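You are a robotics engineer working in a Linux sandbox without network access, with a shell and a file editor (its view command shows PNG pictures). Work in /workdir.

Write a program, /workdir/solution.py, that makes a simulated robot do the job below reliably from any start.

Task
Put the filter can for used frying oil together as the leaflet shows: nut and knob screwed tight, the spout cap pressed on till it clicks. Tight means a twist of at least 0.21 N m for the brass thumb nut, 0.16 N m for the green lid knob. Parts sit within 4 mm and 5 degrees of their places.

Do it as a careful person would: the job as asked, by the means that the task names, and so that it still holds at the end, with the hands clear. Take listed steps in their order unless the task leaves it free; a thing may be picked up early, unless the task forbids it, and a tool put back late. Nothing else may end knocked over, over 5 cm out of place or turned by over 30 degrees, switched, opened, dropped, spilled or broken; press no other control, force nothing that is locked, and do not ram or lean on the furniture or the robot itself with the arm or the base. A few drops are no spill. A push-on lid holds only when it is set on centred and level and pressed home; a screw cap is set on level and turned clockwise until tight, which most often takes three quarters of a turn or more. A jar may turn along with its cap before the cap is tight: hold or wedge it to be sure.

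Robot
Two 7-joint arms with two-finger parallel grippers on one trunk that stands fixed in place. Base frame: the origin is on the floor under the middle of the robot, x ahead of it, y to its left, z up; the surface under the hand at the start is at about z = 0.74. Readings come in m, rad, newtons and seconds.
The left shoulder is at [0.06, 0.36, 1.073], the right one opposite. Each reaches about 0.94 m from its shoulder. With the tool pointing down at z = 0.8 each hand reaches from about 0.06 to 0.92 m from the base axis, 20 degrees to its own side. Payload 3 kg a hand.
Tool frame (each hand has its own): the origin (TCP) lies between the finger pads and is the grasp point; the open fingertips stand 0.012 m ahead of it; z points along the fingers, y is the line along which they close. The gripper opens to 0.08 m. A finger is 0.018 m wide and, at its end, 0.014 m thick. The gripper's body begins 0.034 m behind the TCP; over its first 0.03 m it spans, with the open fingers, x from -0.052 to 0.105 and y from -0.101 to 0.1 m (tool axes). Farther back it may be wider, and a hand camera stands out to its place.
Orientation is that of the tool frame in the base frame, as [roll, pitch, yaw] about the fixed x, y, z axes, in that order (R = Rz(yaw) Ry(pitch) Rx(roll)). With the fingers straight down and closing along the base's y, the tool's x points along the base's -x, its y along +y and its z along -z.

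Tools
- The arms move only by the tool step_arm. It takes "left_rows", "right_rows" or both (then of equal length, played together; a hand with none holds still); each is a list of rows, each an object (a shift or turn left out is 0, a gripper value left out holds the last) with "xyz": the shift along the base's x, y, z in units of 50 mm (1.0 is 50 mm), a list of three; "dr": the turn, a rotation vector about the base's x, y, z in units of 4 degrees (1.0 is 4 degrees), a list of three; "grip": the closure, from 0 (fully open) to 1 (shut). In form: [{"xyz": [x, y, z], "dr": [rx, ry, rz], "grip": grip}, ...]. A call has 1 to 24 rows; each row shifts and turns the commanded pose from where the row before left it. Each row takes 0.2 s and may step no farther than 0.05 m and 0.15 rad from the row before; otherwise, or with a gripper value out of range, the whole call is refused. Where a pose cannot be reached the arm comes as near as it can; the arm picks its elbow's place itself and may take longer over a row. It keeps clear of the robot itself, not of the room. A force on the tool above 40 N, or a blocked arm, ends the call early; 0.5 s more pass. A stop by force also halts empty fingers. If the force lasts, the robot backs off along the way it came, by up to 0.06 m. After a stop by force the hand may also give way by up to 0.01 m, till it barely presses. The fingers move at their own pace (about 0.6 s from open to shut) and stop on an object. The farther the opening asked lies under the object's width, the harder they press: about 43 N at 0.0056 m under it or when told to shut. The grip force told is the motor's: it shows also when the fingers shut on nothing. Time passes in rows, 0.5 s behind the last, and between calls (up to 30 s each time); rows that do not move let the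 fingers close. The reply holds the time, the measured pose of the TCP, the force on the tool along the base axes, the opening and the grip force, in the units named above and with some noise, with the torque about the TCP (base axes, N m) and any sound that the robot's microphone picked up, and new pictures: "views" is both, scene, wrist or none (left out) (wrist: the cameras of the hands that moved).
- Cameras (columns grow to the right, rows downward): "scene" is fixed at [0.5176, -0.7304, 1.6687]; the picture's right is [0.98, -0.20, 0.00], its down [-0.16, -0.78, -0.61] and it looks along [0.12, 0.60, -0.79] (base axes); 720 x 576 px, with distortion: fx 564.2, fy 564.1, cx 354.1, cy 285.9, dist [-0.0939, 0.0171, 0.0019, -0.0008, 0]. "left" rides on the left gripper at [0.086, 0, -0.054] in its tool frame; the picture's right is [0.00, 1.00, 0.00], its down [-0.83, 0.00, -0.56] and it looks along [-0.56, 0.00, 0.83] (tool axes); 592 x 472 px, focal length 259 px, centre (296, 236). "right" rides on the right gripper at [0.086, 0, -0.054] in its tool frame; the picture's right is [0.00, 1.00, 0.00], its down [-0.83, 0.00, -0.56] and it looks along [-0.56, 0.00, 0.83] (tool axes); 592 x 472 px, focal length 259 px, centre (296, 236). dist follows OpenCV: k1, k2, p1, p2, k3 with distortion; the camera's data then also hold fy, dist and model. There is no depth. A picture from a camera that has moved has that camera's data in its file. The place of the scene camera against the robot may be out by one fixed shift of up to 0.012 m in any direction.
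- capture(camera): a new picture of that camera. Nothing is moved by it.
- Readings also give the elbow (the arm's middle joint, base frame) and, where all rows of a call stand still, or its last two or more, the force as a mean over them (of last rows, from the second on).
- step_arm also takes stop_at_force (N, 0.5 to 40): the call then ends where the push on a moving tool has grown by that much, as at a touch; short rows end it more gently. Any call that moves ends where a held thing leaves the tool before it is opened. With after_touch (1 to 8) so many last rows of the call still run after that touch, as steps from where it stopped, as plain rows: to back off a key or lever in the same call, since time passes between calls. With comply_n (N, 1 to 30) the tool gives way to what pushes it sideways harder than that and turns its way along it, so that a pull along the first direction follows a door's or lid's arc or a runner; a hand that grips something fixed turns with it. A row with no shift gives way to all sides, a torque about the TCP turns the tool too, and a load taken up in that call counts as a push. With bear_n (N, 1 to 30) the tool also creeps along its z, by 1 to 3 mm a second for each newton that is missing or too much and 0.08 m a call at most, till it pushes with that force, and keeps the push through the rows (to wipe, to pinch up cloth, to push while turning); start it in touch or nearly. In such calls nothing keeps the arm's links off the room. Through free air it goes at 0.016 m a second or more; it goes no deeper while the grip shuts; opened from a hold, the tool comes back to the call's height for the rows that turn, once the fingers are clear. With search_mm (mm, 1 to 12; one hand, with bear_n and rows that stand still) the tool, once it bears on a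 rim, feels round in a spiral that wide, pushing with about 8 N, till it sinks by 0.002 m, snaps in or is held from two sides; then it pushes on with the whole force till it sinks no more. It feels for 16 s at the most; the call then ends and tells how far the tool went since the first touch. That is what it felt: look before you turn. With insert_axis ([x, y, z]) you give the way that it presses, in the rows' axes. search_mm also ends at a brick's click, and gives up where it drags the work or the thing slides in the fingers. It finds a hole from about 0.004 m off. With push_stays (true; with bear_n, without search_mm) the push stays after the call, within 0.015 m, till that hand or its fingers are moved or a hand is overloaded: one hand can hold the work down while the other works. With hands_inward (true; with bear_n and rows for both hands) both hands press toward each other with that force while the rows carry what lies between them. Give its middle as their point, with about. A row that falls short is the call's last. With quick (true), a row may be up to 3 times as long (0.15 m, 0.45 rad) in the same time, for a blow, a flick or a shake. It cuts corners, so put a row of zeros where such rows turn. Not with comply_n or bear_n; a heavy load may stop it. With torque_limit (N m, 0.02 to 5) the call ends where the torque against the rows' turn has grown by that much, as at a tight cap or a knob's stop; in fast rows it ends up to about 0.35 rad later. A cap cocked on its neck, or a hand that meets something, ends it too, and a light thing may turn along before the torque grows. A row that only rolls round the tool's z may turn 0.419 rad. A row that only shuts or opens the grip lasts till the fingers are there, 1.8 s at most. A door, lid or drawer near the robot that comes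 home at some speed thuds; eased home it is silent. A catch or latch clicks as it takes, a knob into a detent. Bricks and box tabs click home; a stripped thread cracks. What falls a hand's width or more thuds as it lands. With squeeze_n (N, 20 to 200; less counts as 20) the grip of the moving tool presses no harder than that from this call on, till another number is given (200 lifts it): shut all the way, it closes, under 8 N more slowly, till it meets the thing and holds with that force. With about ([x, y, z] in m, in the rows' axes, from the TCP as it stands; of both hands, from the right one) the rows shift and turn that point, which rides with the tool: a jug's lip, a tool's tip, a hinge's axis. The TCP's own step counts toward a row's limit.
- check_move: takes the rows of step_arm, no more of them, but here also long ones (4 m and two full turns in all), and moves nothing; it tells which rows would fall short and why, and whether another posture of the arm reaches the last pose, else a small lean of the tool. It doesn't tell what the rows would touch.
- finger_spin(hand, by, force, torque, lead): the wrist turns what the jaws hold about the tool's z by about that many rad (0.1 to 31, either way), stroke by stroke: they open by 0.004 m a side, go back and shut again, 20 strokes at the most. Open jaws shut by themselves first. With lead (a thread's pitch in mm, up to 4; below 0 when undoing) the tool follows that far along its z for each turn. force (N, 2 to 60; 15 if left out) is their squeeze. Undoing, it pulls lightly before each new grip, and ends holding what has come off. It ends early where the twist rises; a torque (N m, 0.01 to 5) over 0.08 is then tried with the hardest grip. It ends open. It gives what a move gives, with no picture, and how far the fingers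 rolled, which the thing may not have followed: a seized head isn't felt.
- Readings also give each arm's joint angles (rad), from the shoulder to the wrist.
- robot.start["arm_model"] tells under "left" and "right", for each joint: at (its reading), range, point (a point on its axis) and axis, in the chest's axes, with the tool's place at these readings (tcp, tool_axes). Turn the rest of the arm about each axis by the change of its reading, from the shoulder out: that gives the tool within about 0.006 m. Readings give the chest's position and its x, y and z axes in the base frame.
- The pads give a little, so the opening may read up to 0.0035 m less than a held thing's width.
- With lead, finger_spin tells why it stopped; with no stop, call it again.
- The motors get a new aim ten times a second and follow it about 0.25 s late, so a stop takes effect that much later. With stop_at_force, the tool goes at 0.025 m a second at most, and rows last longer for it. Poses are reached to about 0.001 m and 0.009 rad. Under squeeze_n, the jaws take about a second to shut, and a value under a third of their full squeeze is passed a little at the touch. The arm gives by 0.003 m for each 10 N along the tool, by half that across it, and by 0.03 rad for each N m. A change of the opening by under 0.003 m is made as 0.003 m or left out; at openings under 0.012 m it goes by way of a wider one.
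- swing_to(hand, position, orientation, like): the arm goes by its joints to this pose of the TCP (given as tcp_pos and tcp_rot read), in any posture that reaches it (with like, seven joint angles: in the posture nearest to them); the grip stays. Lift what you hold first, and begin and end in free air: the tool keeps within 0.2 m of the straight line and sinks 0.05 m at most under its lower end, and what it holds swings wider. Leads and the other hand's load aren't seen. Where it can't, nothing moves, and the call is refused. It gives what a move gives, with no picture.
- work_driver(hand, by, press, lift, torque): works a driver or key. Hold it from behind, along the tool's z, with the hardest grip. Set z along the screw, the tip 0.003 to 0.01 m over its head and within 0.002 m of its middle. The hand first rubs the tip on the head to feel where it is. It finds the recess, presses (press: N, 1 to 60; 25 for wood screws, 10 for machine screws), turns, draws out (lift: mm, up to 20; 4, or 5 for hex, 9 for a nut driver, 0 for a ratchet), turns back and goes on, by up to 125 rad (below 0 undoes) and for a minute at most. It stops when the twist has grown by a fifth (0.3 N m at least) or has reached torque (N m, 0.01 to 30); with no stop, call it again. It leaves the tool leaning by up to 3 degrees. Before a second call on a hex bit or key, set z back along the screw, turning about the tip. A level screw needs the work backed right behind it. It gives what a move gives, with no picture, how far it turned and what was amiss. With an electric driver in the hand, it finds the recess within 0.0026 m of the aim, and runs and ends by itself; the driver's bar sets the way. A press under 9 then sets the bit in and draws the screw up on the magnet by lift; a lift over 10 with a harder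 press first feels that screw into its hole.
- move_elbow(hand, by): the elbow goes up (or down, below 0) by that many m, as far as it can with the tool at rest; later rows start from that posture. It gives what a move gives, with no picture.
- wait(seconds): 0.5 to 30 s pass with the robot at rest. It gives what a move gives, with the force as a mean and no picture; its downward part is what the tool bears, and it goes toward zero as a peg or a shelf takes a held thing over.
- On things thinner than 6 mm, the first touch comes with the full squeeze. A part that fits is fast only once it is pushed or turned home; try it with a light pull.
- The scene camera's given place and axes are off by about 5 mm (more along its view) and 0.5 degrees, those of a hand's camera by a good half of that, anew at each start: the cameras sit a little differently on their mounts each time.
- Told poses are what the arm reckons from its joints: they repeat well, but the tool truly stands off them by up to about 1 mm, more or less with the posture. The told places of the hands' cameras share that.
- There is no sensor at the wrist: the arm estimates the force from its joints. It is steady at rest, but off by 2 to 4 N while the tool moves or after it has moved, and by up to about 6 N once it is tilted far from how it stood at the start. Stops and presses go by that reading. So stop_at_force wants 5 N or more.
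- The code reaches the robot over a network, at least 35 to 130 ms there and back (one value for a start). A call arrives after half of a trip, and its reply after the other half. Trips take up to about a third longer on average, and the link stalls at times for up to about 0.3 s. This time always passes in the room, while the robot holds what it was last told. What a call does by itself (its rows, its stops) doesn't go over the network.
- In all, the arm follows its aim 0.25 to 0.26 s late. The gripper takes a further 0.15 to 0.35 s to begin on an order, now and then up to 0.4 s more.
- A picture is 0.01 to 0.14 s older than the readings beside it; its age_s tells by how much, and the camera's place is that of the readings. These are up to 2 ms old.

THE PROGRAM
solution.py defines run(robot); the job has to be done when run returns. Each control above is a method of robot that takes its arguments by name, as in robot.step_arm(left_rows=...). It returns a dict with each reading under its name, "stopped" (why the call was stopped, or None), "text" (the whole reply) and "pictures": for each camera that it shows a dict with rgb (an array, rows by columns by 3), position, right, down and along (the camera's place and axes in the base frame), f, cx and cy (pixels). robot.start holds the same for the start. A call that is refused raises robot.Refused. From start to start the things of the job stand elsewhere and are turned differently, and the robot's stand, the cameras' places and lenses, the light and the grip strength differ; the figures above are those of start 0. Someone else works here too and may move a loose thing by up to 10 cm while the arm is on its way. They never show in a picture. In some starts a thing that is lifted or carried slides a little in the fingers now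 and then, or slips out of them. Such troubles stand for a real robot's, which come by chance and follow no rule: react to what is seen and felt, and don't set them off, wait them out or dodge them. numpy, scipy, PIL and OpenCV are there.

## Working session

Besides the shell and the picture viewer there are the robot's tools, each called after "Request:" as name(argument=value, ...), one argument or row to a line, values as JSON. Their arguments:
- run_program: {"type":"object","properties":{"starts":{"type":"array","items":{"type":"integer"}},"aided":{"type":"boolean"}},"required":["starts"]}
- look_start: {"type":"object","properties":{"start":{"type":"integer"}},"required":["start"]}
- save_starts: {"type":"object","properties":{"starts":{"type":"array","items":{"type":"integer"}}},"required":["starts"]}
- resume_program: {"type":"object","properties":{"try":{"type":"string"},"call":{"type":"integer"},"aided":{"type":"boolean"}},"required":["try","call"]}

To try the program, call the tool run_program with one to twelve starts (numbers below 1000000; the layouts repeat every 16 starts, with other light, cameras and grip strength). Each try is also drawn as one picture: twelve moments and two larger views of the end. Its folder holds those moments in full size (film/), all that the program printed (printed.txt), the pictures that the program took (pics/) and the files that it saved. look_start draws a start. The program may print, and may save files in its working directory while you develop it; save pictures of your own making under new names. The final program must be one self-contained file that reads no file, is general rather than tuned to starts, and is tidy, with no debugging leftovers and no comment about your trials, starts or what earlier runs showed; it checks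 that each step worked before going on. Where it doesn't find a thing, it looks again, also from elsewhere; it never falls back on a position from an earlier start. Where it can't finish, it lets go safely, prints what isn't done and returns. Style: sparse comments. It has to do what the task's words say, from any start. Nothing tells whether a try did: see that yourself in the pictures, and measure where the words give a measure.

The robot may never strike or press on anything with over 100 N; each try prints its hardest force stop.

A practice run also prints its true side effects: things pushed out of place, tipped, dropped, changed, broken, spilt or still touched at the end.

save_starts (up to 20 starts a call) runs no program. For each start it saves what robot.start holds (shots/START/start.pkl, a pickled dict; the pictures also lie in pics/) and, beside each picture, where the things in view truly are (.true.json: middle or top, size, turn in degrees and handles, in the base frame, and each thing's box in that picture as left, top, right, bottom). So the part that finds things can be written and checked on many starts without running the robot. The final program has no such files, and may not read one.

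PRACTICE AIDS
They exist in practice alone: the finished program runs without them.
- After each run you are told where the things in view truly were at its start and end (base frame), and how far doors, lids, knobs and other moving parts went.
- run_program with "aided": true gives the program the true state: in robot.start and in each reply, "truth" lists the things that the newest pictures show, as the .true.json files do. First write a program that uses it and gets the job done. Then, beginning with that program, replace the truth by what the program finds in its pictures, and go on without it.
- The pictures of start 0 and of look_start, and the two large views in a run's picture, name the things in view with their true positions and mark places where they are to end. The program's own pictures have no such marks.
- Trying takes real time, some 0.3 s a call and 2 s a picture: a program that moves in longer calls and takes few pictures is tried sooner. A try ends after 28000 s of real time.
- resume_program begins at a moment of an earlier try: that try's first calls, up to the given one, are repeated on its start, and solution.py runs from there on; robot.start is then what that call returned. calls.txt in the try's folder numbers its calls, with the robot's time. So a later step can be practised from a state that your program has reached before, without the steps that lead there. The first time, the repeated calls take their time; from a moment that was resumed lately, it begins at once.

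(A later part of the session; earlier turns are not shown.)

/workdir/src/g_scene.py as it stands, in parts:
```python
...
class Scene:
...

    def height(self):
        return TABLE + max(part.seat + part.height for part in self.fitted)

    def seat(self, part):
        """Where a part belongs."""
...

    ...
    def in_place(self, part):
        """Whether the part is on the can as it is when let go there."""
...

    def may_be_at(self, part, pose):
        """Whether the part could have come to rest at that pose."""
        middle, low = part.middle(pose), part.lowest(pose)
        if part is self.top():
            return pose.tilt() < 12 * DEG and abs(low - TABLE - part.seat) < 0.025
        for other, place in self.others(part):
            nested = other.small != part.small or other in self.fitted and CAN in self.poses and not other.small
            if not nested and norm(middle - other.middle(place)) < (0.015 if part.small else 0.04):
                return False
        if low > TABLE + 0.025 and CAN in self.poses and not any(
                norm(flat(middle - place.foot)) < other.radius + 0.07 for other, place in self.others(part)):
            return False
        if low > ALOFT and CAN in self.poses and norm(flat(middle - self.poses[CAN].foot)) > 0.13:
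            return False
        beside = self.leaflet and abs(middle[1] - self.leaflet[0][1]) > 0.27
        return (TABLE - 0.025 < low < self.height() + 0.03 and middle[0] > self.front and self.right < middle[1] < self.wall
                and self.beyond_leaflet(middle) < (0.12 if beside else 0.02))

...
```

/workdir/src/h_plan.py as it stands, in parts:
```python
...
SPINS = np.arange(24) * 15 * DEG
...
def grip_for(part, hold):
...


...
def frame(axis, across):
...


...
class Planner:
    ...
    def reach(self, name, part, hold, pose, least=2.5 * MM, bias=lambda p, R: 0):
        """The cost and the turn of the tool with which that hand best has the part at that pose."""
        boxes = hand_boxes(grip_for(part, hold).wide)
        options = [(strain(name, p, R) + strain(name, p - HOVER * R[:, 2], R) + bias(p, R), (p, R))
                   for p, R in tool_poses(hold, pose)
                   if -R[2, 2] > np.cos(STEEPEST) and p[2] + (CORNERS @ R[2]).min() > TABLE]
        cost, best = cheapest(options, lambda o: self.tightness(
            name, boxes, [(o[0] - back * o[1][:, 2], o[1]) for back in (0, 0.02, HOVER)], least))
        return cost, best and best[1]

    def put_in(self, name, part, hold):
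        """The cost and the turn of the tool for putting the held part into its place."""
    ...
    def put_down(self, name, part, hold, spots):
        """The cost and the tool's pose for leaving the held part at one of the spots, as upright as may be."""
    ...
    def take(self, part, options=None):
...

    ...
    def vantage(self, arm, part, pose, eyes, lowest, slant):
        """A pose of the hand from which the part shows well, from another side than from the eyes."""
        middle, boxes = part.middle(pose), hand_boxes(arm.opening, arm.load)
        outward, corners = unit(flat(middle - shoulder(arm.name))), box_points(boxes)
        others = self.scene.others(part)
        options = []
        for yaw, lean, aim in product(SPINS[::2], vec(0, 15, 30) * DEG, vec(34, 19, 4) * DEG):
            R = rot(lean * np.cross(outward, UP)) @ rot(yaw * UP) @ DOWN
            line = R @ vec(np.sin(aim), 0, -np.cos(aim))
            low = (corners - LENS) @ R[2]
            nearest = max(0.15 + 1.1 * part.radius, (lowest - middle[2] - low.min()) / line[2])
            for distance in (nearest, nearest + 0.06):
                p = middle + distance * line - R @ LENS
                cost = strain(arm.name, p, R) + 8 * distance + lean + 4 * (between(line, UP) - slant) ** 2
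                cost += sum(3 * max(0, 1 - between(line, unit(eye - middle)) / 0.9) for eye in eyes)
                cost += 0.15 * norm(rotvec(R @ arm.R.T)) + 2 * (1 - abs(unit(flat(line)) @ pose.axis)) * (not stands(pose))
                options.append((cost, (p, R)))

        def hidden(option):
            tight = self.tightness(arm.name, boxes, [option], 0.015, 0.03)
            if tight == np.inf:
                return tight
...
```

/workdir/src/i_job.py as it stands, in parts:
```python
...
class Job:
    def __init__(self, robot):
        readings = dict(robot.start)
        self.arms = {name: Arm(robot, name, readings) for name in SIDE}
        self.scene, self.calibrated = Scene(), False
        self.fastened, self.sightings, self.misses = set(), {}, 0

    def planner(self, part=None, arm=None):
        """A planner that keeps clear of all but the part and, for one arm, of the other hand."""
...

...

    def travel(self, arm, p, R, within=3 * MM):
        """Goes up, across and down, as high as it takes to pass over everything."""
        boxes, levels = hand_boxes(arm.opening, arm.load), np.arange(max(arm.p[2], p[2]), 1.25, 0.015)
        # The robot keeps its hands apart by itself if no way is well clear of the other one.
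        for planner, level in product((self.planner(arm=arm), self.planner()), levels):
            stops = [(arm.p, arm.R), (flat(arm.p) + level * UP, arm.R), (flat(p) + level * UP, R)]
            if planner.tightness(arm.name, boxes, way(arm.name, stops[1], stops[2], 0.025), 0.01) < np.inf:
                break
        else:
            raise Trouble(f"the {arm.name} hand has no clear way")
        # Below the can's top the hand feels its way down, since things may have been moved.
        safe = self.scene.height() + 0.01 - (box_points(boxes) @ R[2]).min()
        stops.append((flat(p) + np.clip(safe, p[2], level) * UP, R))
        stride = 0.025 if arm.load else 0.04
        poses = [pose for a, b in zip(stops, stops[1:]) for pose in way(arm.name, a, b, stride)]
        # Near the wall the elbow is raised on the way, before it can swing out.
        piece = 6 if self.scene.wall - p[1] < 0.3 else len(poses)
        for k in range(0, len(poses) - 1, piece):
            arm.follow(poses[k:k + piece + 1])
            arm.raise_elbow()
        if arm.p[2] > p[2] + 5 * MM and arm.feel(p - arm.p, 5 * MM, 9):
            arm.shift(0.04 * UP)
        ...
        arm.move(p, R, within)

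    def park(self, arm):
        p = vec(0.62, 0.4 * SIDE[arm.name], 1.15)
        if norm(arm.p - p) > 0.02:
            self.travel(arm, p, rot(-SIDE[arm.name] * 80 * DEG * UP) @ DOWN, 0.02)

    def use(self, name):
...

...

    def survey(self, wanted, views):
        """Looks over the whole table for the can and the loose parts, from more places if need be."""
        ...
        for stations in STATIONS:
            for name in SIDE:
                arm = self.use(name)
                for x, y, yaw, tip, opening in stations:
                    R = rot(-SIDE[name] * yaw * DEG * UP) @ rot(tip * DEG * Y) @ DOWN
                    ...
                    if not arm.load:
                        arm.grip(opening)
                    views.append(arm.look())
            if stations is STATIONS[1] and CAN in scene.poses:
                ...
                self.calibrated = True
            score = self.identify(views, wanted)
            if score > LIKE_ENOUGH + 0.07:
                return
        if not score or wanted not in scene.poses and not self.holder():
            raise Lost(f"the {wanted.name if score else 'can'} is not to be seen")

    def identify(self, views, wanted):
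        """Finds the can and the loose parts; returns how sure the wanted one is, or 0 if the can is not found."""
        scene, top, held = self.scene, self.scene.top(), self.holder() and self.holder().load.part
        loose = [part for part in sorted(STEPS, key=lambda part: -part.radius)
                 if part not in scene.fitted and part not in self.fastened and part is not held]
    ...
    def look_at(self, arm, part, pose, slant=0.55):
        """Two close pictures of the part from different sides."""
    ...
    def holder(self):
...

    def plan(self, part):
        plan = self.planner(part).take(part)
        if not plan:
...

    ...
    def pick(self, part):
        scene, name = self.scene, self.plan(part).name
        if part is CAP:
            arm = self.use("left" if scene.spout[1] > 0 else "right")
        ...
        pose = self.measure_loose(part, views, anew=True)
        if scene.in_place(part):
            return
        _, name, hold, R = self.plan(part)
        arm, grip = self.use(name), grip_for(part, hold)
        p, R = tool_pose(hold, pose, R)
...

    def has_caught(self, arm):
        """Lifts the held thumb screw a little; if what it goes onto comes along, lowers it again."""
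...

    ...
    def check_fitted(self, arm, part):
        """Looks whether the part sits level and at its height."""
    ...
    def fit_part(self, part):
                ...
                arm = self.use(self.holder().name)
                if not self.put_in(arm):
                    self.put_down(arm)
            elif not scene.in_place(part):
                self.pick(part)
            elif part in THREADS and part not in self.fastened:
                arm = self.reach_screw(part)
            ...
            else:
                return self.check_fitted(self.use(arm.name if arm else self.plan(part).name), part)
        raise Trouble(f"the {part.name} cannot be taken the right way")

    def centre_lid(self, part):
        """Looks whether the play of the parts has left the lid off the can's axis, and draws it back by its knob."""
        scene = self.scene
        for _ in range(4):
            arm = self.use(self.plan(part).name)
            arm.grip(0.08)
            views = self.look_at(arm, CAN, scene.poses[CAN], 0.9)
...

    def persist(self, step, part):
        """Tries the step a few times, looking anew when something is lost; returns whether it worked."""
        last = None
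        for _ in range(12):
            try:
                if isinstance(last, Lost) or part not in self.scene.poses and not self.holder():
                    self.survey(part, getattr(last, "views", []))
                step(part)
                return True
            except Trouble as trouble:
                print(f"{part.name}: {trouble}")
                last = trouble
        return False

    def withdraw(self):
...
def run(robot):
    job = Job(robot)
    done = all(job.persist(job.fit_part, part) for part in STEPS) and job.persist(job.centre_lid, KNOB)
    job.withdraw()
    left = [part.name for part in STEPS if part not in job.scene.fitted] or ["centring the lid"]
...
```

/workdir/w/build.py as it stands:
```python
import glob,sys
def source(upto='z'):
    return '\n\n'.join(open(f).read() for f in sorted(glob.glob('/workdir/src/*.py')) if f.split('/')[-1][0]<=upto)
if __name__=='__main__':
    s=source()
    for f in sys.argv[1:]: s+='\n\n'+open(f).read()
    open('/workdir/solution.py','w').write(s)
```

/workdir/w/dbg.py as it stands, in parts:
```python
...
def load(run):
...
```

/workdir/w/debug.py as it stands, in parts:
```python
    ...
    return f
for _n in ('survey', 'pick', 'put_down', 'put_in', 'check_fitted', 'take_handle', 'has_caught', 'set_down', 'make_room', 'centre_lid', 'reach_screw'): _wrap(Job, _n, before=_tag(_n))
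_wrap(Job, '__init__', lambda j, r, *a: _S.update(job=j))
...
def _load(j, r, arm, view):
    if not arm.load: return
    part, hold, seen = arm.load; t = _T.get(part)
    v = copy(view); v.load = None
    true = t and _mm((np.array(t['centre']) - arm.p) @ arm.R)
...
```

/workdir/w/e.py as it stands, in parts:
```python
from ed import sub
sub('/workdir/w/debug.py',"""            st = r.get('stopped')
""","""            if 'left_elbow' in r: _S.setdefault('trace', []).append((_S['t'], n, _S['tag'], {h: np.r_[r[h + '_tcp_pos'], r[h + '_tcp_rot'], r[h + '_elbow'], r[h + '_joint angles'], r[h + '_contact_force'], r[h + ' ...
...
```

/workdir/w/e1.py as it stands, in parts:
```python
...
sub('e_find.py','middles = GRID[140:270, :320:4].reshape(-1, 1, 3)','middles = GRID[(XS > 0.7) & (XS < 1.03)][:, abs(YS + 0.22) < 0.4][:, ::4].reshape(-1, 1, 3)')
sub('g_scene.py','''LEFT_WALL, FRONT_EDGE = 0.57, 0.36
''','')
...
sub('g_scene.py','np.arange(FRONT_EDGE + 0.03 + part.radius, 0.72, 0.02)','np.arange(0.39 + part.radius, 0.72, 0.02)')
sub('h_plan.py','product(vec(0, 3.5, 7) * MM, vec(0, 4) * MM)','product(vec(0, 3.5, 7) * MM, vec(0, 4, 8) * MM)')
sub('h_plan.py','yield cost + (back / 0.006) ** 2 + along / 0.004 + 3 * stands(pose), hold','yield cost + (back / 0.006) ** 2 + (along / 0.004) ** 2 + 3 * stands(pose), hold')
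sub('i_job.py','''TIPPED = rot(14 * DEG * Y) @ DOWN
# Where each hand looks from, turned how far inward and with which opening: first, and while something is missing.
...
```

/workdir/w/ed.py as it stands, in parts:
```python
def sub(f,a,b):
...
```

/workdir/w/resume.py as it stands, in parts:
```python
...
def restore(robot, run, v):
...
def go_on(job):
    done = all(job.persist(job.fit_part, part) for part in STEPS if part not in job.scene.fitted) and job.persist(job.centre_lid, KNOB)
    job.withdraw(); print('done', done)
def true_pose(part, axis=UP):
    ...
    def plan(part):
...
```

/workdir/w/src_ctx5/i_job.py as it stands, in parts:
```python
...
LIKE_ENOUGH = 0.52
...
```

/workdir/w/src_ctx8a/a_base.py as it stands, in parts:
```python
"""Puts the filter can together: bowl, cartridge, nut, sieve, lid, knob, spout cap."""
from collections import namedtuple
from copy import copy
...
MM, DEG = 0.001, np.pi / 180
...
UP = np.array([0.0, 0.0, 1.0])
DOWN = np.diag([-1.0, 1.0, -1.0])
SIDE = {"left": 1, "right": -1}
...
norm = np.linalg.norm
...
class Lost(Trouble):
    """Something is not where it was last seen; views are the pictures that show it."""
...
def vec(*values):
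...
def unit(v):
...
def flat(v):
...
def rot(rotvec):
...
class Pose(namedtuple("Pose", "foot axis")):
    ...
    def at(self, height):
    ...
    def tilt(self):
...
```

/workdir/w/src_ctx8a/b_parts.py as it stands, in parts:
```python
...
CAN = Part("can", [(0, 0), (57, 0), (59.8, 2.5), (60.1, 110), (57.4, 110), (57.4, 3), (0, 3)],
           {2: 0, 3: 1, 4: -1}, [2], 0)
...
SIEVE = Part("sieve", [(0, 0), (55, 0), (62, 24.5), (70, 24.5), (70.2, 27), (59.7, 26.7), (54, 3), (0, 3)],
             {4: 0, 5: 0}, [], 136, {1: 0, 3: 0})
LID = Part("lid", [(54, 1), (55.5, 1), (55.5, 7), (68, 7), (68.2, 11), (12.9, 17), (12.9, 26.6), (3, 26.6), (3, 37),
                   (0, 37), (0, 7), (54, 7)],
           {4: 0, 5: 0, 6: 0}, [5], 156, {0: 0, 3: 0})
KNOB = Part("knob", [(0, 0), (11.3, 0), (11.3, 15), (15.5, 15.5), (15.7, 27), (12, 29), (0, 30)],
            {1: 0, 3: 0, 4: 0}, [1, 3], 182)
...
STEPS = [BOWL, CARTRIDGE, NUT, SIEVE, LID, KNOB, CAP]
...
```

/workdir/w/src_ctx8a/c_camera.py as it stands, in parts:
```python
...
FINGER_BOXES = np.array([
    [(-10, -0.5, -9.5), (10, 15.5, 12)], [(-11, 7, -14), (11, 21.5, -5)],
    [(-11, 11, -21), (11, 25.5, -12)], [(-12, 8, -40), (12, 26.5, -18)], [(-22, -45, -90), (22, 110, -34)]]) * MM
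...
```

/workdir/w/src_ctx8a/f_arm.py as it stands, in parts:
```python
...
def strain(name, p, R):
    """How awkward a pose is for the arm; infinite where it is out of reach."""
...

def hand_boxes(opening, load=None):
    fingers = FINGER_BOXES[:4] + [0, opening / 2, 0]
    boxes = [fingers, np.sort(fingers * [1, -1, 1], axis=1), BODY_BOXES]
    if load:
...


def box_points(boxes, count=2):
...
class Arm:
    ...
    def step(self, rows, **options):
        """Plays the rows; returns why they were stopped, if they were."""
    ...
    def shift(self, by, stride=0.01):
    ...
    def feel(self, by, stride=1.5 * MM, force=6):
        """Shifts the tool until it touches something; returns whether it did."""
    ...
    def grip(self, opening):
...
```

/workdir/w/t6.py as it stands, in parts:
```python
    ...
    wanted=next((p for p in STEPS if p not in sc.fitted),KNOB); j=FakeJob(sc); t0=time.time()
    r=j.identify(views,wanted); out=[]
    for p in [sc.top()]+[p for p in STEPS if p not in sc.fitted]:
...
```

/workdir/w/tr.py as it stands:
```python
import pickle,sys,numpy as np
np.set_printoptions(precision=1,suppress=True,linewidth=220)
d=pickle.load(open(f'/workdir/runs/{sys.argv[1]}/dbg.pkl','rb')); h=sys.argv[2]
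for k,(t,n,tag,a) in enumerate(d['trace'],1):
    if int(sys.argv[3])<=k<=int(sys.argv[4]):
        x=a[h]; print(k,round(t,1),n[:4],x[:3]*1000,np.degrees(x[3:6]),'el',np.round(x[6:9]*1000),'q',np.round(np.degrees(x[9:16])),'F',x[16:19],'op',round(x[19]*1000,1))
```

View /workdir/w/a.png

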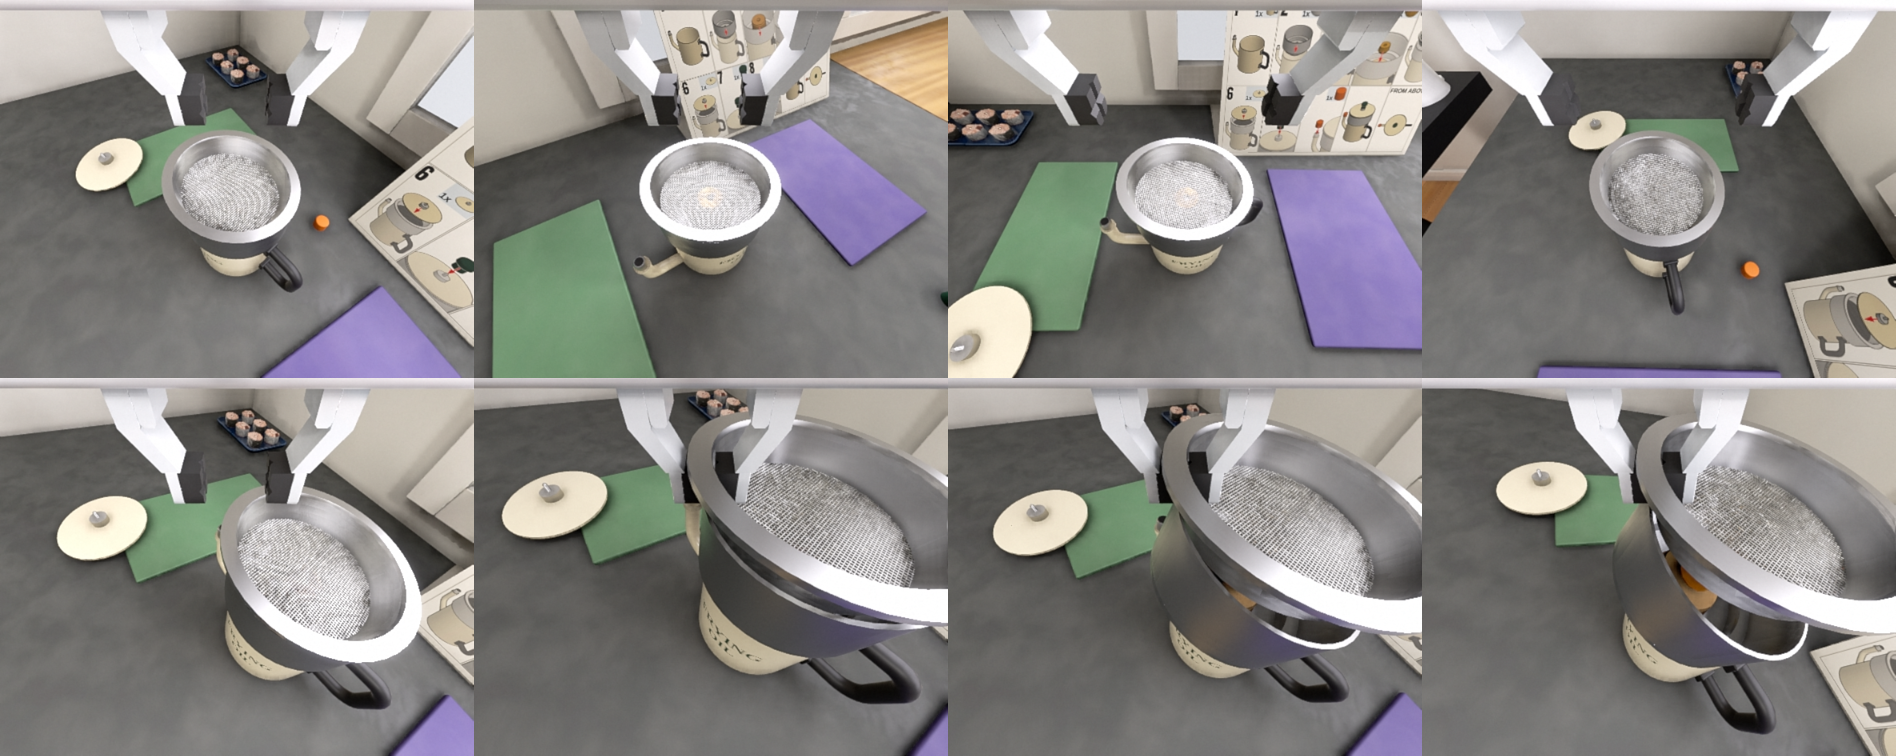

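```bash
cd /workdir; grep -H "MOVED" runs/0[23]*/dbg.txt | sed 's/runs.//;s/.dbg.txt//' | awk '{k=$1; sub(/:.*/,"",k)} {print}' | cut -c1-170 | grep -v -E "028_|029_" | head -90; grep -H -E "leant|STOP" runs/039*/dbg.txt | cut -c1-200; grep -h "elbow y max" runs/039*/dbg.txt | sed 's/.*cpu/cpu/'
```

```text
022_start3:[1233 c622 v89]   MOVED can [0.701, -0.028, 0.795] -> [0.704, -0.014, 0.806] tilt 13 yaw -93.0 -91.0
022_start3:[1250 c628 v90]   MOVED can [0.704, -0.014, 0.806] -> [0.535, 0.245, 0.979] tilt 74 yaw -91.0 7.0
022_start3:[1253 c630 v91]   MOVED can [0.535, 0.245, 0.979] -> [0.68, 0.241, 0.977] tilt 71 yaw 7.0 4.0
022_start3:[1258 c632 v92]   MOVED can [0.68, 0.241, 0.977] -> [0.434, 0.382, 0.978] tilt 69 yaw 4.0 3.0
022_start3:[1266 c637 v93]   MOVED can [0.434, 0.382, 0.978] -> [0.393, 0.42, 0.997] tilt 56 yaw 3.0 0.0
022_start3:[1284 c646 v96]   MOVED can [0.393, 0.42, 0.997] -> [0.406, 0.049, 0.977] tilt 68 yaw 0.0 -3.0
022_start3:[1288 c648 v97]   MOVED can [0.406, 0.049, 0.977] -> [0.609, 0.028, 0.976] tilt 67 yaw -3.0 -2.0
022_start3:[1294 c650 v98]   MOVED can [0.609, 0.028, 0.976] -> [0.649, 0.42, 0.977] tilt 67 yaw -2.0 0.0
022_start3:[1303 c654 v99]   MOVED can [0.649, 0.42, 0.977] -> [0.396, 0.421, 0.996] tilt 55 yaw 0.0 -1.0
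022_start3:[1323 c664 v102]   MOVED can [0.392, 0.423, 0.996] -> [0.542, 0.241, 0.977] tilt 70 yaw 2.0 1.0
022_start3:[1326 c666 v103]   MOVED can [0.542, 0.241, 0.977] -> [0.689, 0.243, 0.976] tilt 67 yaw 1.0 2.0
022_start3:[1331 c668 v104]   MOVED can [0.689, 0.243, 0.976] -> [0.438, 0.384, 0.976] tilt 68 yaw 2.0 3.0
022_start3:[1338 c672 v105]   MOVED can [0.438, 0.384, 0.976] -> [0.398, 0.416, 0.997] tilt 54 yaw 3.0 -6.0
022_start3:[1356 c681 v108]   MOVED can [0.397, 0.415, 0.997] -> [0.41, 0.049, 0.976] tilt 67 yaw -6.0 -4.0
022_start3:[1360 c683 v109]   MOVED can [0.41, 0.049, 0.976] -> [0.613, 0.031, 0.975] tilt 66 yaw -4.0 0.0
022_start3:[1366 c685 v110]   MOVED can [0.613, 0.031, 0.975] -> [0.651, 0.425, 0.974] tilt 67 yaw 0.0 3.0
022_start3:[1375 c689 v111]   MOVED can [0.651, 0.425, 0.974] -> [0.395, 0.418, 0.995] tilt 56 yaw 3.0 -3.0
022_start3:[1395 c699 v114]   MOVED can [0.391, 0.418, 0.994] -> [0.55, 0.24, 0.973] tilt 67 yaw -3.0 0.0
022_start3:[1399 c701 v115]   MOVED can [0.55, 0.24, 0.973] -> [0.694, 0.242, 0.972] tilt 65 yaw 0.0 2.0
022_start3:[1403 c703 v116]   MOVED can [0.694, 0.242, 0.972] -> [0.448, 0.383, 0.972] tilt 63 yaw 2.0 1.0
022_start3:[1410 c707 v117]   MOVED can [0.448, 0.383, 0.972] -> [0.406, 0.419, 0.994] tilt 51 yaw 1.0 -3.0
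022_start3:[1428 c716 v120]   MOVED can [0.406, 0.416, 0.994] -> [0.417, 0.049, 0.972] tilt 63 yaw -4.0 -1.0
022_start3:[1432 c718 v121]   MOVED can [0.417, 0.049, 0.972] -> [0.62, 0.031, 0.973] tilt 62 yaw -1.0 0.0
022_start3:[1438 c720 v122]   MOVED can [0.62, 0.031, 0.973] -> [0.664, 0.422, 0.973] tilt 60 yaw 0.0 -1.0
022_start3:[1449 c725 v123]   MOVED can [0.664, 0.422, 0.973] -> [0.404, 0.418, 0.994] tilt 51 yaw -1.0 -4.0
027_start0:[978 c531 v72 r829]   MOVED can [0.743, -0.071, 0.795] -> [0.714, -0.041, 0.795] tilt 0 yaw -79.0 -81.0
027_start0:[1068 c574 v80 r898]   MOVED can [0.714, -0.041, 0.795] -> [0.717, -0.011, 0.795] tilt 0 yaw -81.0 -84.0
027_start0:[1170 c621 v91 r976]   MOVED can [0.717, -0.011, 0.795] -> [0.725, -0.002, 0.795] tilt 0 yaw -84.0 -80.0
027_start1:[124 c69 v16 r105]   MOVED cartridge [0.486, -0.157, 0.759] -> [0.446, -0.109, 0.754] tilt 0 yaw 34.0 43.0
027_start11:[161 c83 v16 r130]   MOVED can [0.648, -0.068, 0.795] -> [0.615, -0.099, 0.795] tilt 0 yaw -89.0 -89.0
027_start2:[1014 c537 v66 r892]   MOVED can [0.67, -0.075, 0.795] -> [0.705, -0.047, 0.795] tilt 0 yaw -88.0 -87.0
027_start4:[595 c341 v48 r501]   MOVED knob [0.577, -0.451, 0.755] -> [0.51, -0.444, 0.755] tilt 0 yaw 129.0 130.0
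027_start6:[128 c74 v16 r102]   MOVED cartridge [0.415, -0.203, 0.754] -> [0.46, -0.142, 0.754] tilt 0 yaw -138.0 -132.0
027_start9:[220 c116 v22 r187]   MOVED can [0.65, -0.013, 0.795] -> [0.617, -0.073, 0.795] tilt 0 yaw -87.0 -85.0
031_start16:[1184 c611 v83 r1187]   MOVED can [0.745, -0.07, 0.795] -> [0.644, -0.011, 0.795] tilt 0 yaw -82.0 -79.0
031_start17:[986 c499 v66 r1060]   MOVED can [0.667, 0.02, 0.795] -> [0.532, 0.019, 0.795] tilt 0 yaw -92.0 -93.0
031_start18:[1086 c548 v72 r1213]   MOVED can [0.67, -0.075, 0.795] -> [0.671, -0.017, 0.795] tilt 0 yaw -87.0 -88.0
031_start21:[1814 c868 v140 r1842]   MOVED can [0.649, -0.03, 0.795] -> [0.651, -0.001, 0.795] tilt 0 yaw -89.0 -90.0
031_start21:[1921 c909 v148 r1938]   MOVED can [0.651, -0.001, 0.795] -> [0.653, 0.028, 0.795] tilt 0 yaw -90.0 -94.0
031_start24:[65 c24 v6 r120]   MOVED bowl [0.867, 0.077, 0.78] -> [0.943, 0.091, 0.78] tilt 0 yaw -147.0 -147.0
031_start25:[188 c82 v16 r281]   MOVED can [0.65, -0.013, 0.795] -> [0.619, -0.042, 0.795] tilt 0 yaw -87.0 -85.0
031_start25:[532 c226 v48 r653]   MOVED can [0.619, -0.042, 0.795] -> [0.62, 0.048, 0.795] tilt 0 yaw -85.0 -86.0
031_start26:[363 c150 v36 r709]   MOVED nut [0.54, -0.283, 0.757] -> [0.606, -0.278, 0.757] tilt 0 yaw 91.0 90.0
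032_start25:[453 c169 v39 r571]   MOVED can [0.647, -0.012, 0.795] -> [0.615, -0.042, 0.795] tilt 0 yaw -83.0 -83.0
032_start25:[692 c269 v60 r743]   MOVED nut [0.517, -0.341, 0.757] -> [0.592, -0.34, 0.757] tilt 0 yaw 96.0 103.0
032_start25:[1552 c706 v106 r1510]   MOVED can [0.616, -0.041, 0.795] -> [0.618, 0.017, 0.795] tilt 0 yaw -87.0 -88.0
032_start32:[1010 c527 v61 r1022]   MOVED can [0.745, -0.07, 0.795] -> [0.643, -0.01, 0.795] tilt 0 yaw -80.0 -82.0
038_start33:[801 c396 v56 r1070]   MOVED can [0.665, 0.018, 0.795] -> [0.601, -0.042, 0.795] tilt 0 yaw -88.0 -91.0
038_start34:[1272 c546 v87 r1457]   MOVED can [0.669, -0.076, 0.795] -> [0.739, -0.076, 0.795] tilt 0 yaw -86.0 -83.0
038_start34:[1506 c627 v105 r1770]   MOVED can [0.739, -0.076, 0.795] -> [0.738, -0.017, 0.795] tilt 0 yaw -83.0 -81.0
038_start43:[818 c390 v63 r846]   MOVED lid [0.48, 0.095, 0.763] -> [0.521, -0.419, 1.122] tilt 5 yaw -22.0 1.0
038_start43:[838 c400 v66 r863]   MOVED lid [0.521, -0.419, 1.122] -> [0.554, -0.24, 0.766] tilt 0 yaw 1.0 -79.0
038_start47:[1058 c486 v76 r1088]   MOVED cap [0.362, -0.036, 0.749] -> [0.271, -0.029, 0.749] tilt 0 yaw -74.0 -80.0
039_start34:[1099 c500 v70 r1522]   MOVED can [0.669, -0.076, 0.795] -> [0.671, -0.016, 0.795] tilt 0 yaw -86.0 -79.0
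039_start48:[177 c82 v16 r397]   MOVED cartridge [0.54, -0.184, 0.754] -> [0.601, -0.155, 0.754] tilt 0 yaw -167.0 -163.0
039_start49:[484 c229 v32 r694]   MOVED sieve [0.731, -0.245, 0.761] -> [0.725, -0.216, 0.761] tilt 0 yaw 87.0 88.0
039_start49:[937 c438 v65 r1499]   MOVED can [0.665, 0.018, 0.795] -> [0.601, -0.042, 0.795] tilt 0 yaw -88.0 -89.0
039_start50:[1369 c614 v97 r1965]   MOVED can [0.672, -0.077, 0.795] -> [0.741, -0.077, 0.795] tilt 0 yaw -89.0 -86.0
039_start53:[572 c263 v32 r792]   MOVED sieve [0.733, -0.278, 0.761] -> [0.674, -0.288, 0.761] tilt 0 yaw 90.0 90.0
039_start56:[259 c122 v24 r477]   MOVED nut [0.585, -0.283, 0.757] -> [0.599, -0.216, 0.757] tilt 0 yaw 90.0 92.0
runs/039_start48/dbg.txt:[881 c404 v74 r1322] STOP stopped in row 15 (right hand): the held thing left the tool; the commanded pose is now the measured one
runs/039_start50/dbg.txt:[107 c48 v11 r357] STOP stopped in row 4 (left hand): the held thing left the tool; the commanded pose is now the measured one
runs/039_start50/dbg.txt:[395 c181 v38 r780] STOP stopped in row 15 (right hand): the held thing left the tool; the commanded pose is now the measured one
runs/039_start60/dbg.txt:[187 c92 v19 r343] STOP stopped in row 4 (left hand): the held thing left the tool; the commanded pose is now the measured one
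runs/039_start60/dbg.txt:[315 c141 v30 r534] STOP stopped in row 1 (left hand): the held thing left the tool; the commanded pose is now the measured one
runs/039_start61/dbg.txt:[253 c116 v23 r509] STOP stopped in row 6 (left hand): the held thing left the tool; the commanded pose is now the measured one
runs/039_start61/dbg.txt:[366 c158 v34 r642] STOP stopped in row 12 (left hand): the held thing left the tool; the commanded pose is now the measured one
runs/039_start61/dbg.txt:[568 c243 v53 r895] STOP stopped in row 21 (right hand): the held thing left the tool; the commanded pose is now the measured one
runs/039_start61/dbg.txt:[1084 c481 v88 r1451] STOP stopped in row 15 (right hand): the held thing left the tool; the commanded pose is now the measured one
cpu 281 elbow y max 0.3672
cpu 177 elbow y max 0.4209
cpu 950 elbow y max 0.423
cpu 310 elbow y max 0.3662
cpu 425 elbow y max 0.3661
cpu 111 elbow y max 0.3671
cpu 95 elbow y max 0.3663
cpu 164 elbow y max 0.3662
cpu 157 elbow y max 0.3662
cpu 113 elbow y max 0.3661
cpu 150 elbow y max 0.4271
cpu 317 elbow y max 0.3663
```

```bash
cd /workdir && cp -r src w/src_ctx9a && cat > w/e2.py <<'E'
from ed import sub
sub('a_base.py','from collections import namedtuple','from collections import Counter, namedtuple')
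sub('f_arm.py','''def hand_boxes(opening, load=None):
    fingers = FINGER_BOXES[:4] + [0, opening / 2, 0]
''','''def hand_boxes(opening, load=None, shut=None):
    """The hand and its load as boxes; with shut, the fingers fill all their way from that opening on."""
    fingers = FINGER_BOXES[:4] + np.outer([shut or opening, opening], [0, 0.5, 0])
''')
sub('h_plan.py','''        boxes = hand_boxes(grip_for(part, hold).wide)
        options = [(strain''','''        boxes = hand_boxes(grip_for(part, hold).wide, shut=grip_for(part, hold).width)
        options = [(strain''')
sub('h_plan.py','''product(SPINS[::2], vec(0, 15, 30) * DEG, vec(34, 19, 4) * DEG)''','''product(SPINS[::2], vec(0, 15, 30, -25) * DEG, vec(34, 19, 4) * DEG)''')
sub('h_plan.py','8 * distance + lean + 4','8 * distance + abs(lean) + 4')
sub('g_scene.py','''    def height(self):''','''    def due(self):
        return next((part for part in STEPS if part not in self.fitted), None)

    def height(self):''')
sub('g_scene.py','return pose.tilt() < 12 * DEG and abs(low','return pose.tilt() < 5 * DEG and abs(low')
sub('i_job.py','''        self.fastened, self.sightings, self.misses = set(), {}, 0
''','''        self.fastened, self.sightings, self.misses = set(), {}, 0
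''')
sub('i_job.py','''    def travel(self, arm, p, R, within=3 * MM):''','''    def over_can(self, arm, R):
        """The height of the tool at which the hand and its load just clear the can."""
        return self.scene.height() + 0.01 - (box_points(hand_boxes(arm.opening, arm.load)) @ R[2]).min()

    def travel(self, arm, p, R, within=3 * MM):''')
sub('i_job.py','''        safe = self.scene.height() + 0.01 - (box_points(boxes) @ R[2]).min()
        stops.append((flat(p) + np.clip(safe, p[2], level) * UP, R))
''','''        stops.append((flat(p) + np.clip(self.over_can(arm, R), p[2], level) * UP, R))
''')
sub('i_job.py','''        p = vec(0.62, 0.4 * SIDE[arm.name], 1.15)
        if norm(arm.p - p) > 0.02:
            self.travel(arm, p, rot(-SIDE[arm.name] * 80 * DEG * UP) @ DOWN, 0.02)
''','''        R = rot(-SIDE[arm.name] * 80 * DEG * UP) @ DOWN
        p = vec(0.62, 0.4 * SIDE[arm.name], self.over_can(arm, R) + 0.02 if arm.load else 1.15)
        if norm(arm.p - p) > 0.02:
            self.travel(arm, p, R, 0.02)
''')
sub('i_job.py','''    def survey(self, wanted, views):''','''    def survey(self, views):''')
sub('i_job.py','''            for name in SIDE:
                arm = self.use(name)
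''','''            for name in [name for name in SIDE if not self.arms[name].load]:
                arm = self.use(name)
''')
sub('i_job.py','''                    if not arm.load:
                        arm.grip(opening)
''','''                    arm.grip(opening)
''')
sub('i_job.py','''            score = self.identify(views, wanted)
            if score > LIKE_ENOUGH + 0.07:
                return
        if not score or wanted not in scene.poses and not self.holder():
            raise Lost(f"the {wanted.name if score else 'can'} is not to be seen")

    def identify(self, views, wanted):
        """Finds the can and the loose parts; returns how sure the wanted one is, or 0 if the can is not found."""
        scene, top, held = self.scene, self.scene.top(), self.holder() and self.holder().load.part
''','''            score = self.identify(views) or self.identify_unseated(views)
            if score > LIKE_ENOUGH + 0.07:
                return
        if not score and self.holder():
            self.put_down(self.use(self.holder().name))
        if not score or self.missing():
            raise Lost(f"the {'part' if score else 'can'} is not to be seen")

    def missing(self):
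        return self.scene.due() not in [None, *self.scene.poses] and not self.holder()

    def identify_unseated(self, views):
        """Looks whether the can's top part has left its seat; if so, the job goes back to that part."""
        scene = self.scene
        fitted, poses = scene.fitted, scene.poses
        if scene.top() is not CAN:
            scene.fitted = fitted[:fitted.index(scene.top())]
            score = self.identify(views)
            if score > LIKE_ENOUGH:
                return score
        scene.fitted, scene.poses = fitted, poses
        return 0

    def identify(self, views):
        """Finds the can and the loose parts; returns how sure the part that is due is, or 0 without the can."""
        scene, held = self.scene, self.holder() and self.holder().load.part
        top, wanted = scene.top(), scene.due()
''')
sub('i_job.py','''        if scene.in_place(part):
            return
        _, name, hold, R = self.plan(part)
''','''        if scene.in_place(part) or scene.cocked(part):
            return
        _, name, hold, R = self.plan(part)
''')
sub('g_scene.py','''    def may_be_at(self, part, pose):''','''    def cocked(self, part):
        """Whether the part is the sieve, inside the bowl's rim but caught on it at one side."""
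        off = self.poses[part].foot - self.seat(part).foot
        return part is SIEVE and norm(off[:2]) < 9 * MM and abs(off[2]) < 14 * MM and 2 * DEG < self.poses[part].tilt() < 13 * DEG

    def may_be_at(self, part, pose):''')
sub('i_job.py','''    def has_caught(self, arm):''','''    def push_down(self, part):
        """Pushes on the high side of a cocked part with the shut fingers, down and a little inward."""
        scene, pose = self.scene, self.scene.poses[part]
        high = -unit(flat(pose.axis))
        spot = pose.at(part.height) + (part.radius - 4 * MM) * frame(pose.axis, high)[:, 1] + 0.012 * UP
        course, depth = -UP - 0.3 * high, spot[2] - 0.014 - scene.seat(part).at(part.height)[2]
        options = [(strain(name, spot, R), name, R) for name, R in product(SIDE, rot(SPINS[:, None] * UP) @ DOWN)]
        _, name, R = min(options, key=lambda o: o[0])
        arm = self.use(name)
        arm.grip(0)
        self.travel(arm, spot - 0.015 * course, R, MM)
        arm.feel((depth + 0.015) * course, force=8)
        arm.shift(0.04 * UP)
        scene.poses[part] = scene.seat(part)
        return arm

    def has_caught(self, arm):''')
sub('i_job.py','''                if not self.put_in(arm):
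                    self.put_down(arm)
            elif not scene.in_place(part):
                self.pick(part)
''','''                if arm.load.part is not part or not self.put_in(arm):
                    self.put_down(arm)
            elif not scene.in_place(part):
                arm = self.push_down(part) if scene.cocked(part) else self.pick(part)
''')
sub('i_job.py','''    def centre_lid(self, part):
        """Looks whether the play of the parts has left the lid off the can's axis, and draws it back by its knob."""
        scene = self.scene
''','''    def centre_lid(self):
        """Looks whether the play of the parts has left the lid off the can's axis, and draws it back by its knob."""
        scene, part = self.scene, KNOB
''')
sub('i_job.py','''    def persist(self, step, part):
        """Tries the step a few times, looking anew when something is lost; returns whether it worked."""
        last = None
        for _ in range(12):
            try:
                if isinstance(last, Lost) or part not in self.scene.poses and not self.holder():
                    self.survey(part, getattr(last, "views", []))
                step(part)
                return True
            except Trouble as trouble:
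                print(f"{part.name}: {trouble}")
                last = trouble
        return False
''','''    def work(self):
        """Tries each step a few times, looking anew when something is lost; returns whether all of them worked."""
        scene, tries, last = self.scene, Counter(), None
        while tries[scene.due()] < 12:
            tries[scene.due()] += 1
            try:
                if isinstance(last, Lost) or self.missing():
                    self.survey(getattr(last, "views", []))
                if not scene.due():
                    self.centre_lid()
                    return True
                self.fit_part(scene.due())
                last = None
            except Trouble as trouble:
                print(f"{(scene.due() or LID).name}: {trouble}")
                last = trouble
        return False
''')
sub('i_job.py','''    done = all(job.persist(job.fit_part, part) for part in STEPS) and job.persist(job.centre_lid, KNOB)
''','''    done = job.work()
''')
sub('/workdir/w/resume.py','''    done = all(job.persist(job.fit_part, part) for part in STEPS if part not in job.scene.fitted) and job.persist(job.centre_lid, KNOB)
''','''    done = job.work()
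''')
sub('/workdir/w/debug.py',"'reach_screw')","'reach_screw', 'push_down', 'identify_unseated')")
sub('/workdir/w/t6.py',"j.identify(views,wanted)","j.identify(views)")
E
cd w && python e2.py && cd .. && cat > w/x.py <<'E'
@resumed
def run(robot):
    job = restore(robot, '039_start48', 45)
    job.scene.poses[SIEVE] = job.scene.seat(SIEVE)
    job.misses = 0
    for _ in range(3):
        try:
            job.fit_part(SIEVE); break
        except Trouble as t: print(t)
E
python w/build.py w/debug.py w/resume.py w/x.py; sed -n 295,301p runs/039_start48/calls.txt | cut -c1-200
```

```text
295 625.2 s step_arm
296 628.0 s step_arm
297 628.8 s step_arm
298 629.7 s step_arm
299 631.3 s step_arm
300 633.5 s step_arm
301 634.2 s step_arm
```

Request:
resume_program(
  try="039_start48",
  call=299,
  aided=true,
)

```text
start 48: the program ran to its end; ended at 631 s after 0 calls; force stops 0; side effects: none; picture: runs/040_start48/film.png
truly, at the start (base frame, m): cream oil can middle [0.743, -0.071, 0.795], turned -77.0 degrees; filter bowl middle [0.904, 0.169, 0.788], turned -109.0 degrees; filter cartridge middle [0.54, -0.184, 0.754], turned -167.0 degrees; mesh sieve middle [0.819, -0.339, 0.761], turned 89.0 degrees; oil can lid middle [0.594, 0.199, 0.764], turned 18.0 degrees; brass thumb nut middle [0.621, -0.39, 0.757], turned 89.0 degrees; green lid knob middle [0.489, -0.324, 0.755], turned 9.0 degrees; spout cap middle [0.883, -0.121, 0.749], turned 72.0 degrees; green drying board middle [0.76, 0.161, 0.744], turned -90.0 degrees; purple drying board middle [0.741, -0.337, 0.744], turned -91.0 degrees
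truly, at the end (base frame, m): cream oil can middle [0.744, -0.071, 0.795], turned -79.0 degrees; filter bowl middle [0.745, -0.069, 0.86], turned -151.0 degrees; filter cartridge middle [0.745, -0.068, 0.838], turned -160.0 degrees; mesh sieve middle [0.741, -0.066, 0.898], turned 105.0 degrees; oil can lid middle [0.594, 0.199, 0.764], turned 18.0 degrees; brass thumb nut middle [0.745, -0.069, 0.861], turned 159.0 degrees; green lid knob middle [0.489, -0.324, 0.755], turned 9.0 degrees; spout cap middle [0.883, -0.121, 0.749], turned 72.0 degrees; green drying board middle [0.76, 0.161, 0.744], turned -90.0 degrees; purple drying board middle [0.741, -0.337, 0.744], turned -91.0 degrees
neither hand can take the sieve
neither hand can take the sieve
neither hand can take the sieve
```

```bash
cd /workdir && cat > w/e3.py <<'E'
from ed import sub
sub('g_scene.py','abs(off[2]) < 14 * MM and 2 * DEG < self.poses[part].tilt() < 13 * DEG','abs(off[2]) < 14 * MM and self.poses[part].tilt() < 13 * DEG')
sub('i_job.py','''    def plan(self, part):
''','''    def hand_for(self, part):
        """The hand that is to take the part or, if there is none, the one on its side."""
        plan = self.planner(part).take(part)
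        return self.use(plan.name if plan else "left" if self.scene.poses[part].foot[1] > 0 else "right")

    def plan(self, part):
''')
sub('i_job.py','''        scene, name = self.scene, self.plan(part).name
''','''        scene = self.scene
''')
sub('i_job.py','''        arm = self.use(name)
        arm.grip(0.08)
        views = self.look_at(arm, part, scene.poses[part])
''','''        arm = self.hand_for(part)
        arm.grip(0.08)
        views = self.look_at(arm, part, scene.poses[part])
''')
sub('i_job.py','''self.check_fitted(self.use(arm.name if arm else self.plan(part).name), part)''','''self.check_fitted(self.use(arm.name) if arm else self.hand_for(part), part)''')
sub('i_job.py','''            arm = self.use(self.plan(part).name)
''','''            arm = self.hand_for(part)
''')
E
cd w && python e3.py && cd .. && python w/build.py w/debug.py w/resume.py w/x.py
```

```text
(no output)
```

Request:
resume_program(
  try="039_start48",
  call=299,
  aided=true,
)

```text
start 48: the program ran to its end; ended at 660 s after 12 calls; force stops 0; side effects: none; picture: runs/041_start48/film.png
truly, at the start (base frame, m): cream oil can middle [0.743, -0.071, 0.795], turned -77.0 degrees; filter bowl middle [0.904, 0.169, 0.788], turned -109.0 degrees; filter cartridge middle [0.54, -0.184, 0.754], turned -167.0 degrees; mesh sieve middle [0.819, -0.339, 0.761], turned 89.0 degrees; oil can lid middle [0.594, 0.199, 0.764], turned 18.0 degrees; brass thumb nut middle [0.621, -0.39, 0.757], turned 89.0 degrees; green lid knob middle [0.489, -0.324, 0.755], turned 9.0 degrees; spout cap middle [0.883, -0.121, 0.749], turned 72.0 degrees; green drying board middle [0.76, 0.161, 0.744], turned -90.0 degrees; purple drying board middle [0.741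, -0.337, 0.744], turned -91.0 degrees
truly, at the end (base frame, m): cream oil can middle [0.744, -0.071, 0.795], turned -79.0 degrees; filter bowl middle [0.745, -0.069, 0.86], turned -151.0 degrees; filter cartridge middle [0.745, -0.068, 0.838], turned -160.0 degrees; mesh sieve middle [0.744, -0.068, 0.889], turned 104.0 degrees; oil can lid middle [0.594, 0.199, 0.764], turned 18.0 degrees; brass thumb nut middle [0.745, -0.069, 0.861], turned 159.0 degrees; green lid knob middle [0.489, -0.324, 0.755], turned 9.0 degrees; spout cap middle [0.883, -0.121, 0.749], turned 72.0 degrees; green drying board middle [0.76, 0.161, 0.744], turned -90.0 degrees; purple drying board middle [0.741, -0.337, 0.744], turned -91.0 degrees
the sieve does not sit right
```

```bash
cd /workdir && cut -c1-220 runs/041_start48/dbg.txt; cd w; python tr.py 041_start48 right 5 16
```

```text
[0 c0 v0 r1] CHECK_FITTED RIGHT SIEVE
[640 c4 v2 r7] !! Trouble the sieve does not sit right ['run', 'fit_part', 'check_fitted'] op 0
[640 c4 v2 r7] PUSH_DOWN SIEVE
[652 c8 v2 r14] CHECK_FITTED RIGHT SIEVE
[660 c12 v4 r19]   FITTED sieve [ 0.2  1.7 -0.5] 0
[660 c12 v4 r19] END bowl [ 1.2  0.7 -0. ] 0 | cartridge [ 1.2  1.7 -0. ] 0 | nut [ 1.2  0.7 -0. ] 0 | sieve [ 0.2  1.7 -0.5] 0 | lid [-149.8  268.7 -150.5] 6 | knob [-254.8 -254.3 -182. ] 0 | cap [ 159.4 -154.8  -96. ] 
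5 641.4 step [ 709.2  -47.6 1024.1] [179.9  -0.2 150.2] el [ 279. -252. 1290.] q [27. 34. -1. 77.  1. 69. 55.] F [-1.3 -0.9 -0.1] op 0.0
6 645.8 step [681.5 -31.7 945. ] [-179.8   -0.1 -105.2] el [ 292. -271. 1285.] q [ 16.  35.  14.  88. -10.  58. -41.] F [-1.7 -1.1 -1. ] op 0.0
7 650.4 step [689.1 -36.7 917. ] [-179.8   -0.1 -105.2] el [ 302. -269. 1273.] q [ 16.  38.  14.  87. -10.  56. -42.] F [-2.  -0.8  0.7] op 0.0
8 651.9 step [689.4 -36.7 956.9] [-179.8   -0.1 -105.2] el [ 293. -273. 1285.] q [ 16.  35.  14.  86. -10.  60. -42.] F [-0.1 -0.4 -0.4] op 0.0
9 654.2 step [ 724.  -103.4 1024. ] [ 179.9    0.3 -119.9] el [ 288. -293. 1297.] q [ 12.  32.  12.  80.  -6.  68. -36.] F [-2.1 -1.9 -0.2] op 0.0
10 654.9 step [ 724.  -103.3 1024.1] [ 179.9    0.3 -119.9] el [ 288. -293. 1297.] q [ 12.  32.  12.  80.  -6.  68. -36.] F [-2.1 -2.1 -0.2] op 0.0
11 659.0 step [ 709.7  -49.  1024.1] [179.9  -0.1 149.9] el [ 279. -253. 1290.] q [26. 34. -1. 77.  1. 69. 55.] F [ 0.4 -0.1 -1.5] op 0.0
12 659.7 step [ 709.7  -49.  1024.1] [179.9  -0.1 149.9] el [ 279. -253. 1290.] q [26. 34. -1. 77.  1. 69. 55.] F [ 0.4 -0.1 -1.4] op 0.0
```

```bash
cd /workdir && cat > w/x.py <<'E'
@resumed
def run(robot):
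    job = restore(robot, '039_start48', 52)
    go_on(job)
E
python w/build.py w/debug.py w/resume.py w/x.py
```

```text
(no output)
```

Request:
resume_program(
  try="039_start48",
  call=327,
  aided=true,
)

```text
start 48: the program ran to its end; ended at 1789 s after 509 calls; force stops 0; side effects: none; picture: runs/042_start48/film.png
truly, at the start (base frame, m): cream oil can middle [0.743, -0.071, 0.795], turned -77.0 degrees; filter bowl middle [0.904, 0.169, 0.788], turned -109.0 degrees; filter cartridge middle [0.54, -0.184, 0.754], turned -167.0 degrees; mesh sieve middle [0.819, -0.339, 0.761], turned 89.0 degrees; oil can lid middle [0.594, 0.199, 0.764], turned 18.0 degrees; brass thumb nut middle [0.621, -0.39, 0.757], turned 89.0 degrees; green lid knob middle [0.489, -0.324, 0.755], turned 9.0 degrees; spout cap middle [0.883, -0.121, 0.749], turned 72.0 degrees; green drying board middle [0.76, 0.161, 0.744], turned -90.0 degrees; purple drying board middle [0.741, -0.337, 0.744], turned -91.0 degrees
truly, at the end (base frame, m): cream oil can middle [0.647, -0.008, 0.795], turned -70.0 degrees; filter bowl middle [0.648, -0.007, 0.86], turned 179.0 degrees; mesh sieve middle [0.647, -0.008, 0.889], turned -29.0 degrees; oil can lid middle [0.646, -0.008, 0.914], turned 18.0 degrees; green lid knob middle [0.646, -0.008, 0.937], turned 132.0 degrees; spout cap middle [0.611, 0.092, 0.845], turned -166.0 degrees; purple drying board middle [0.741, -0.337, 0.744], turned -91.0 degrees
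sieve: the bowl is not where it was
cartridge: neither hand can take the cartridge
cap: the can had to be moved for the cap
done True
```

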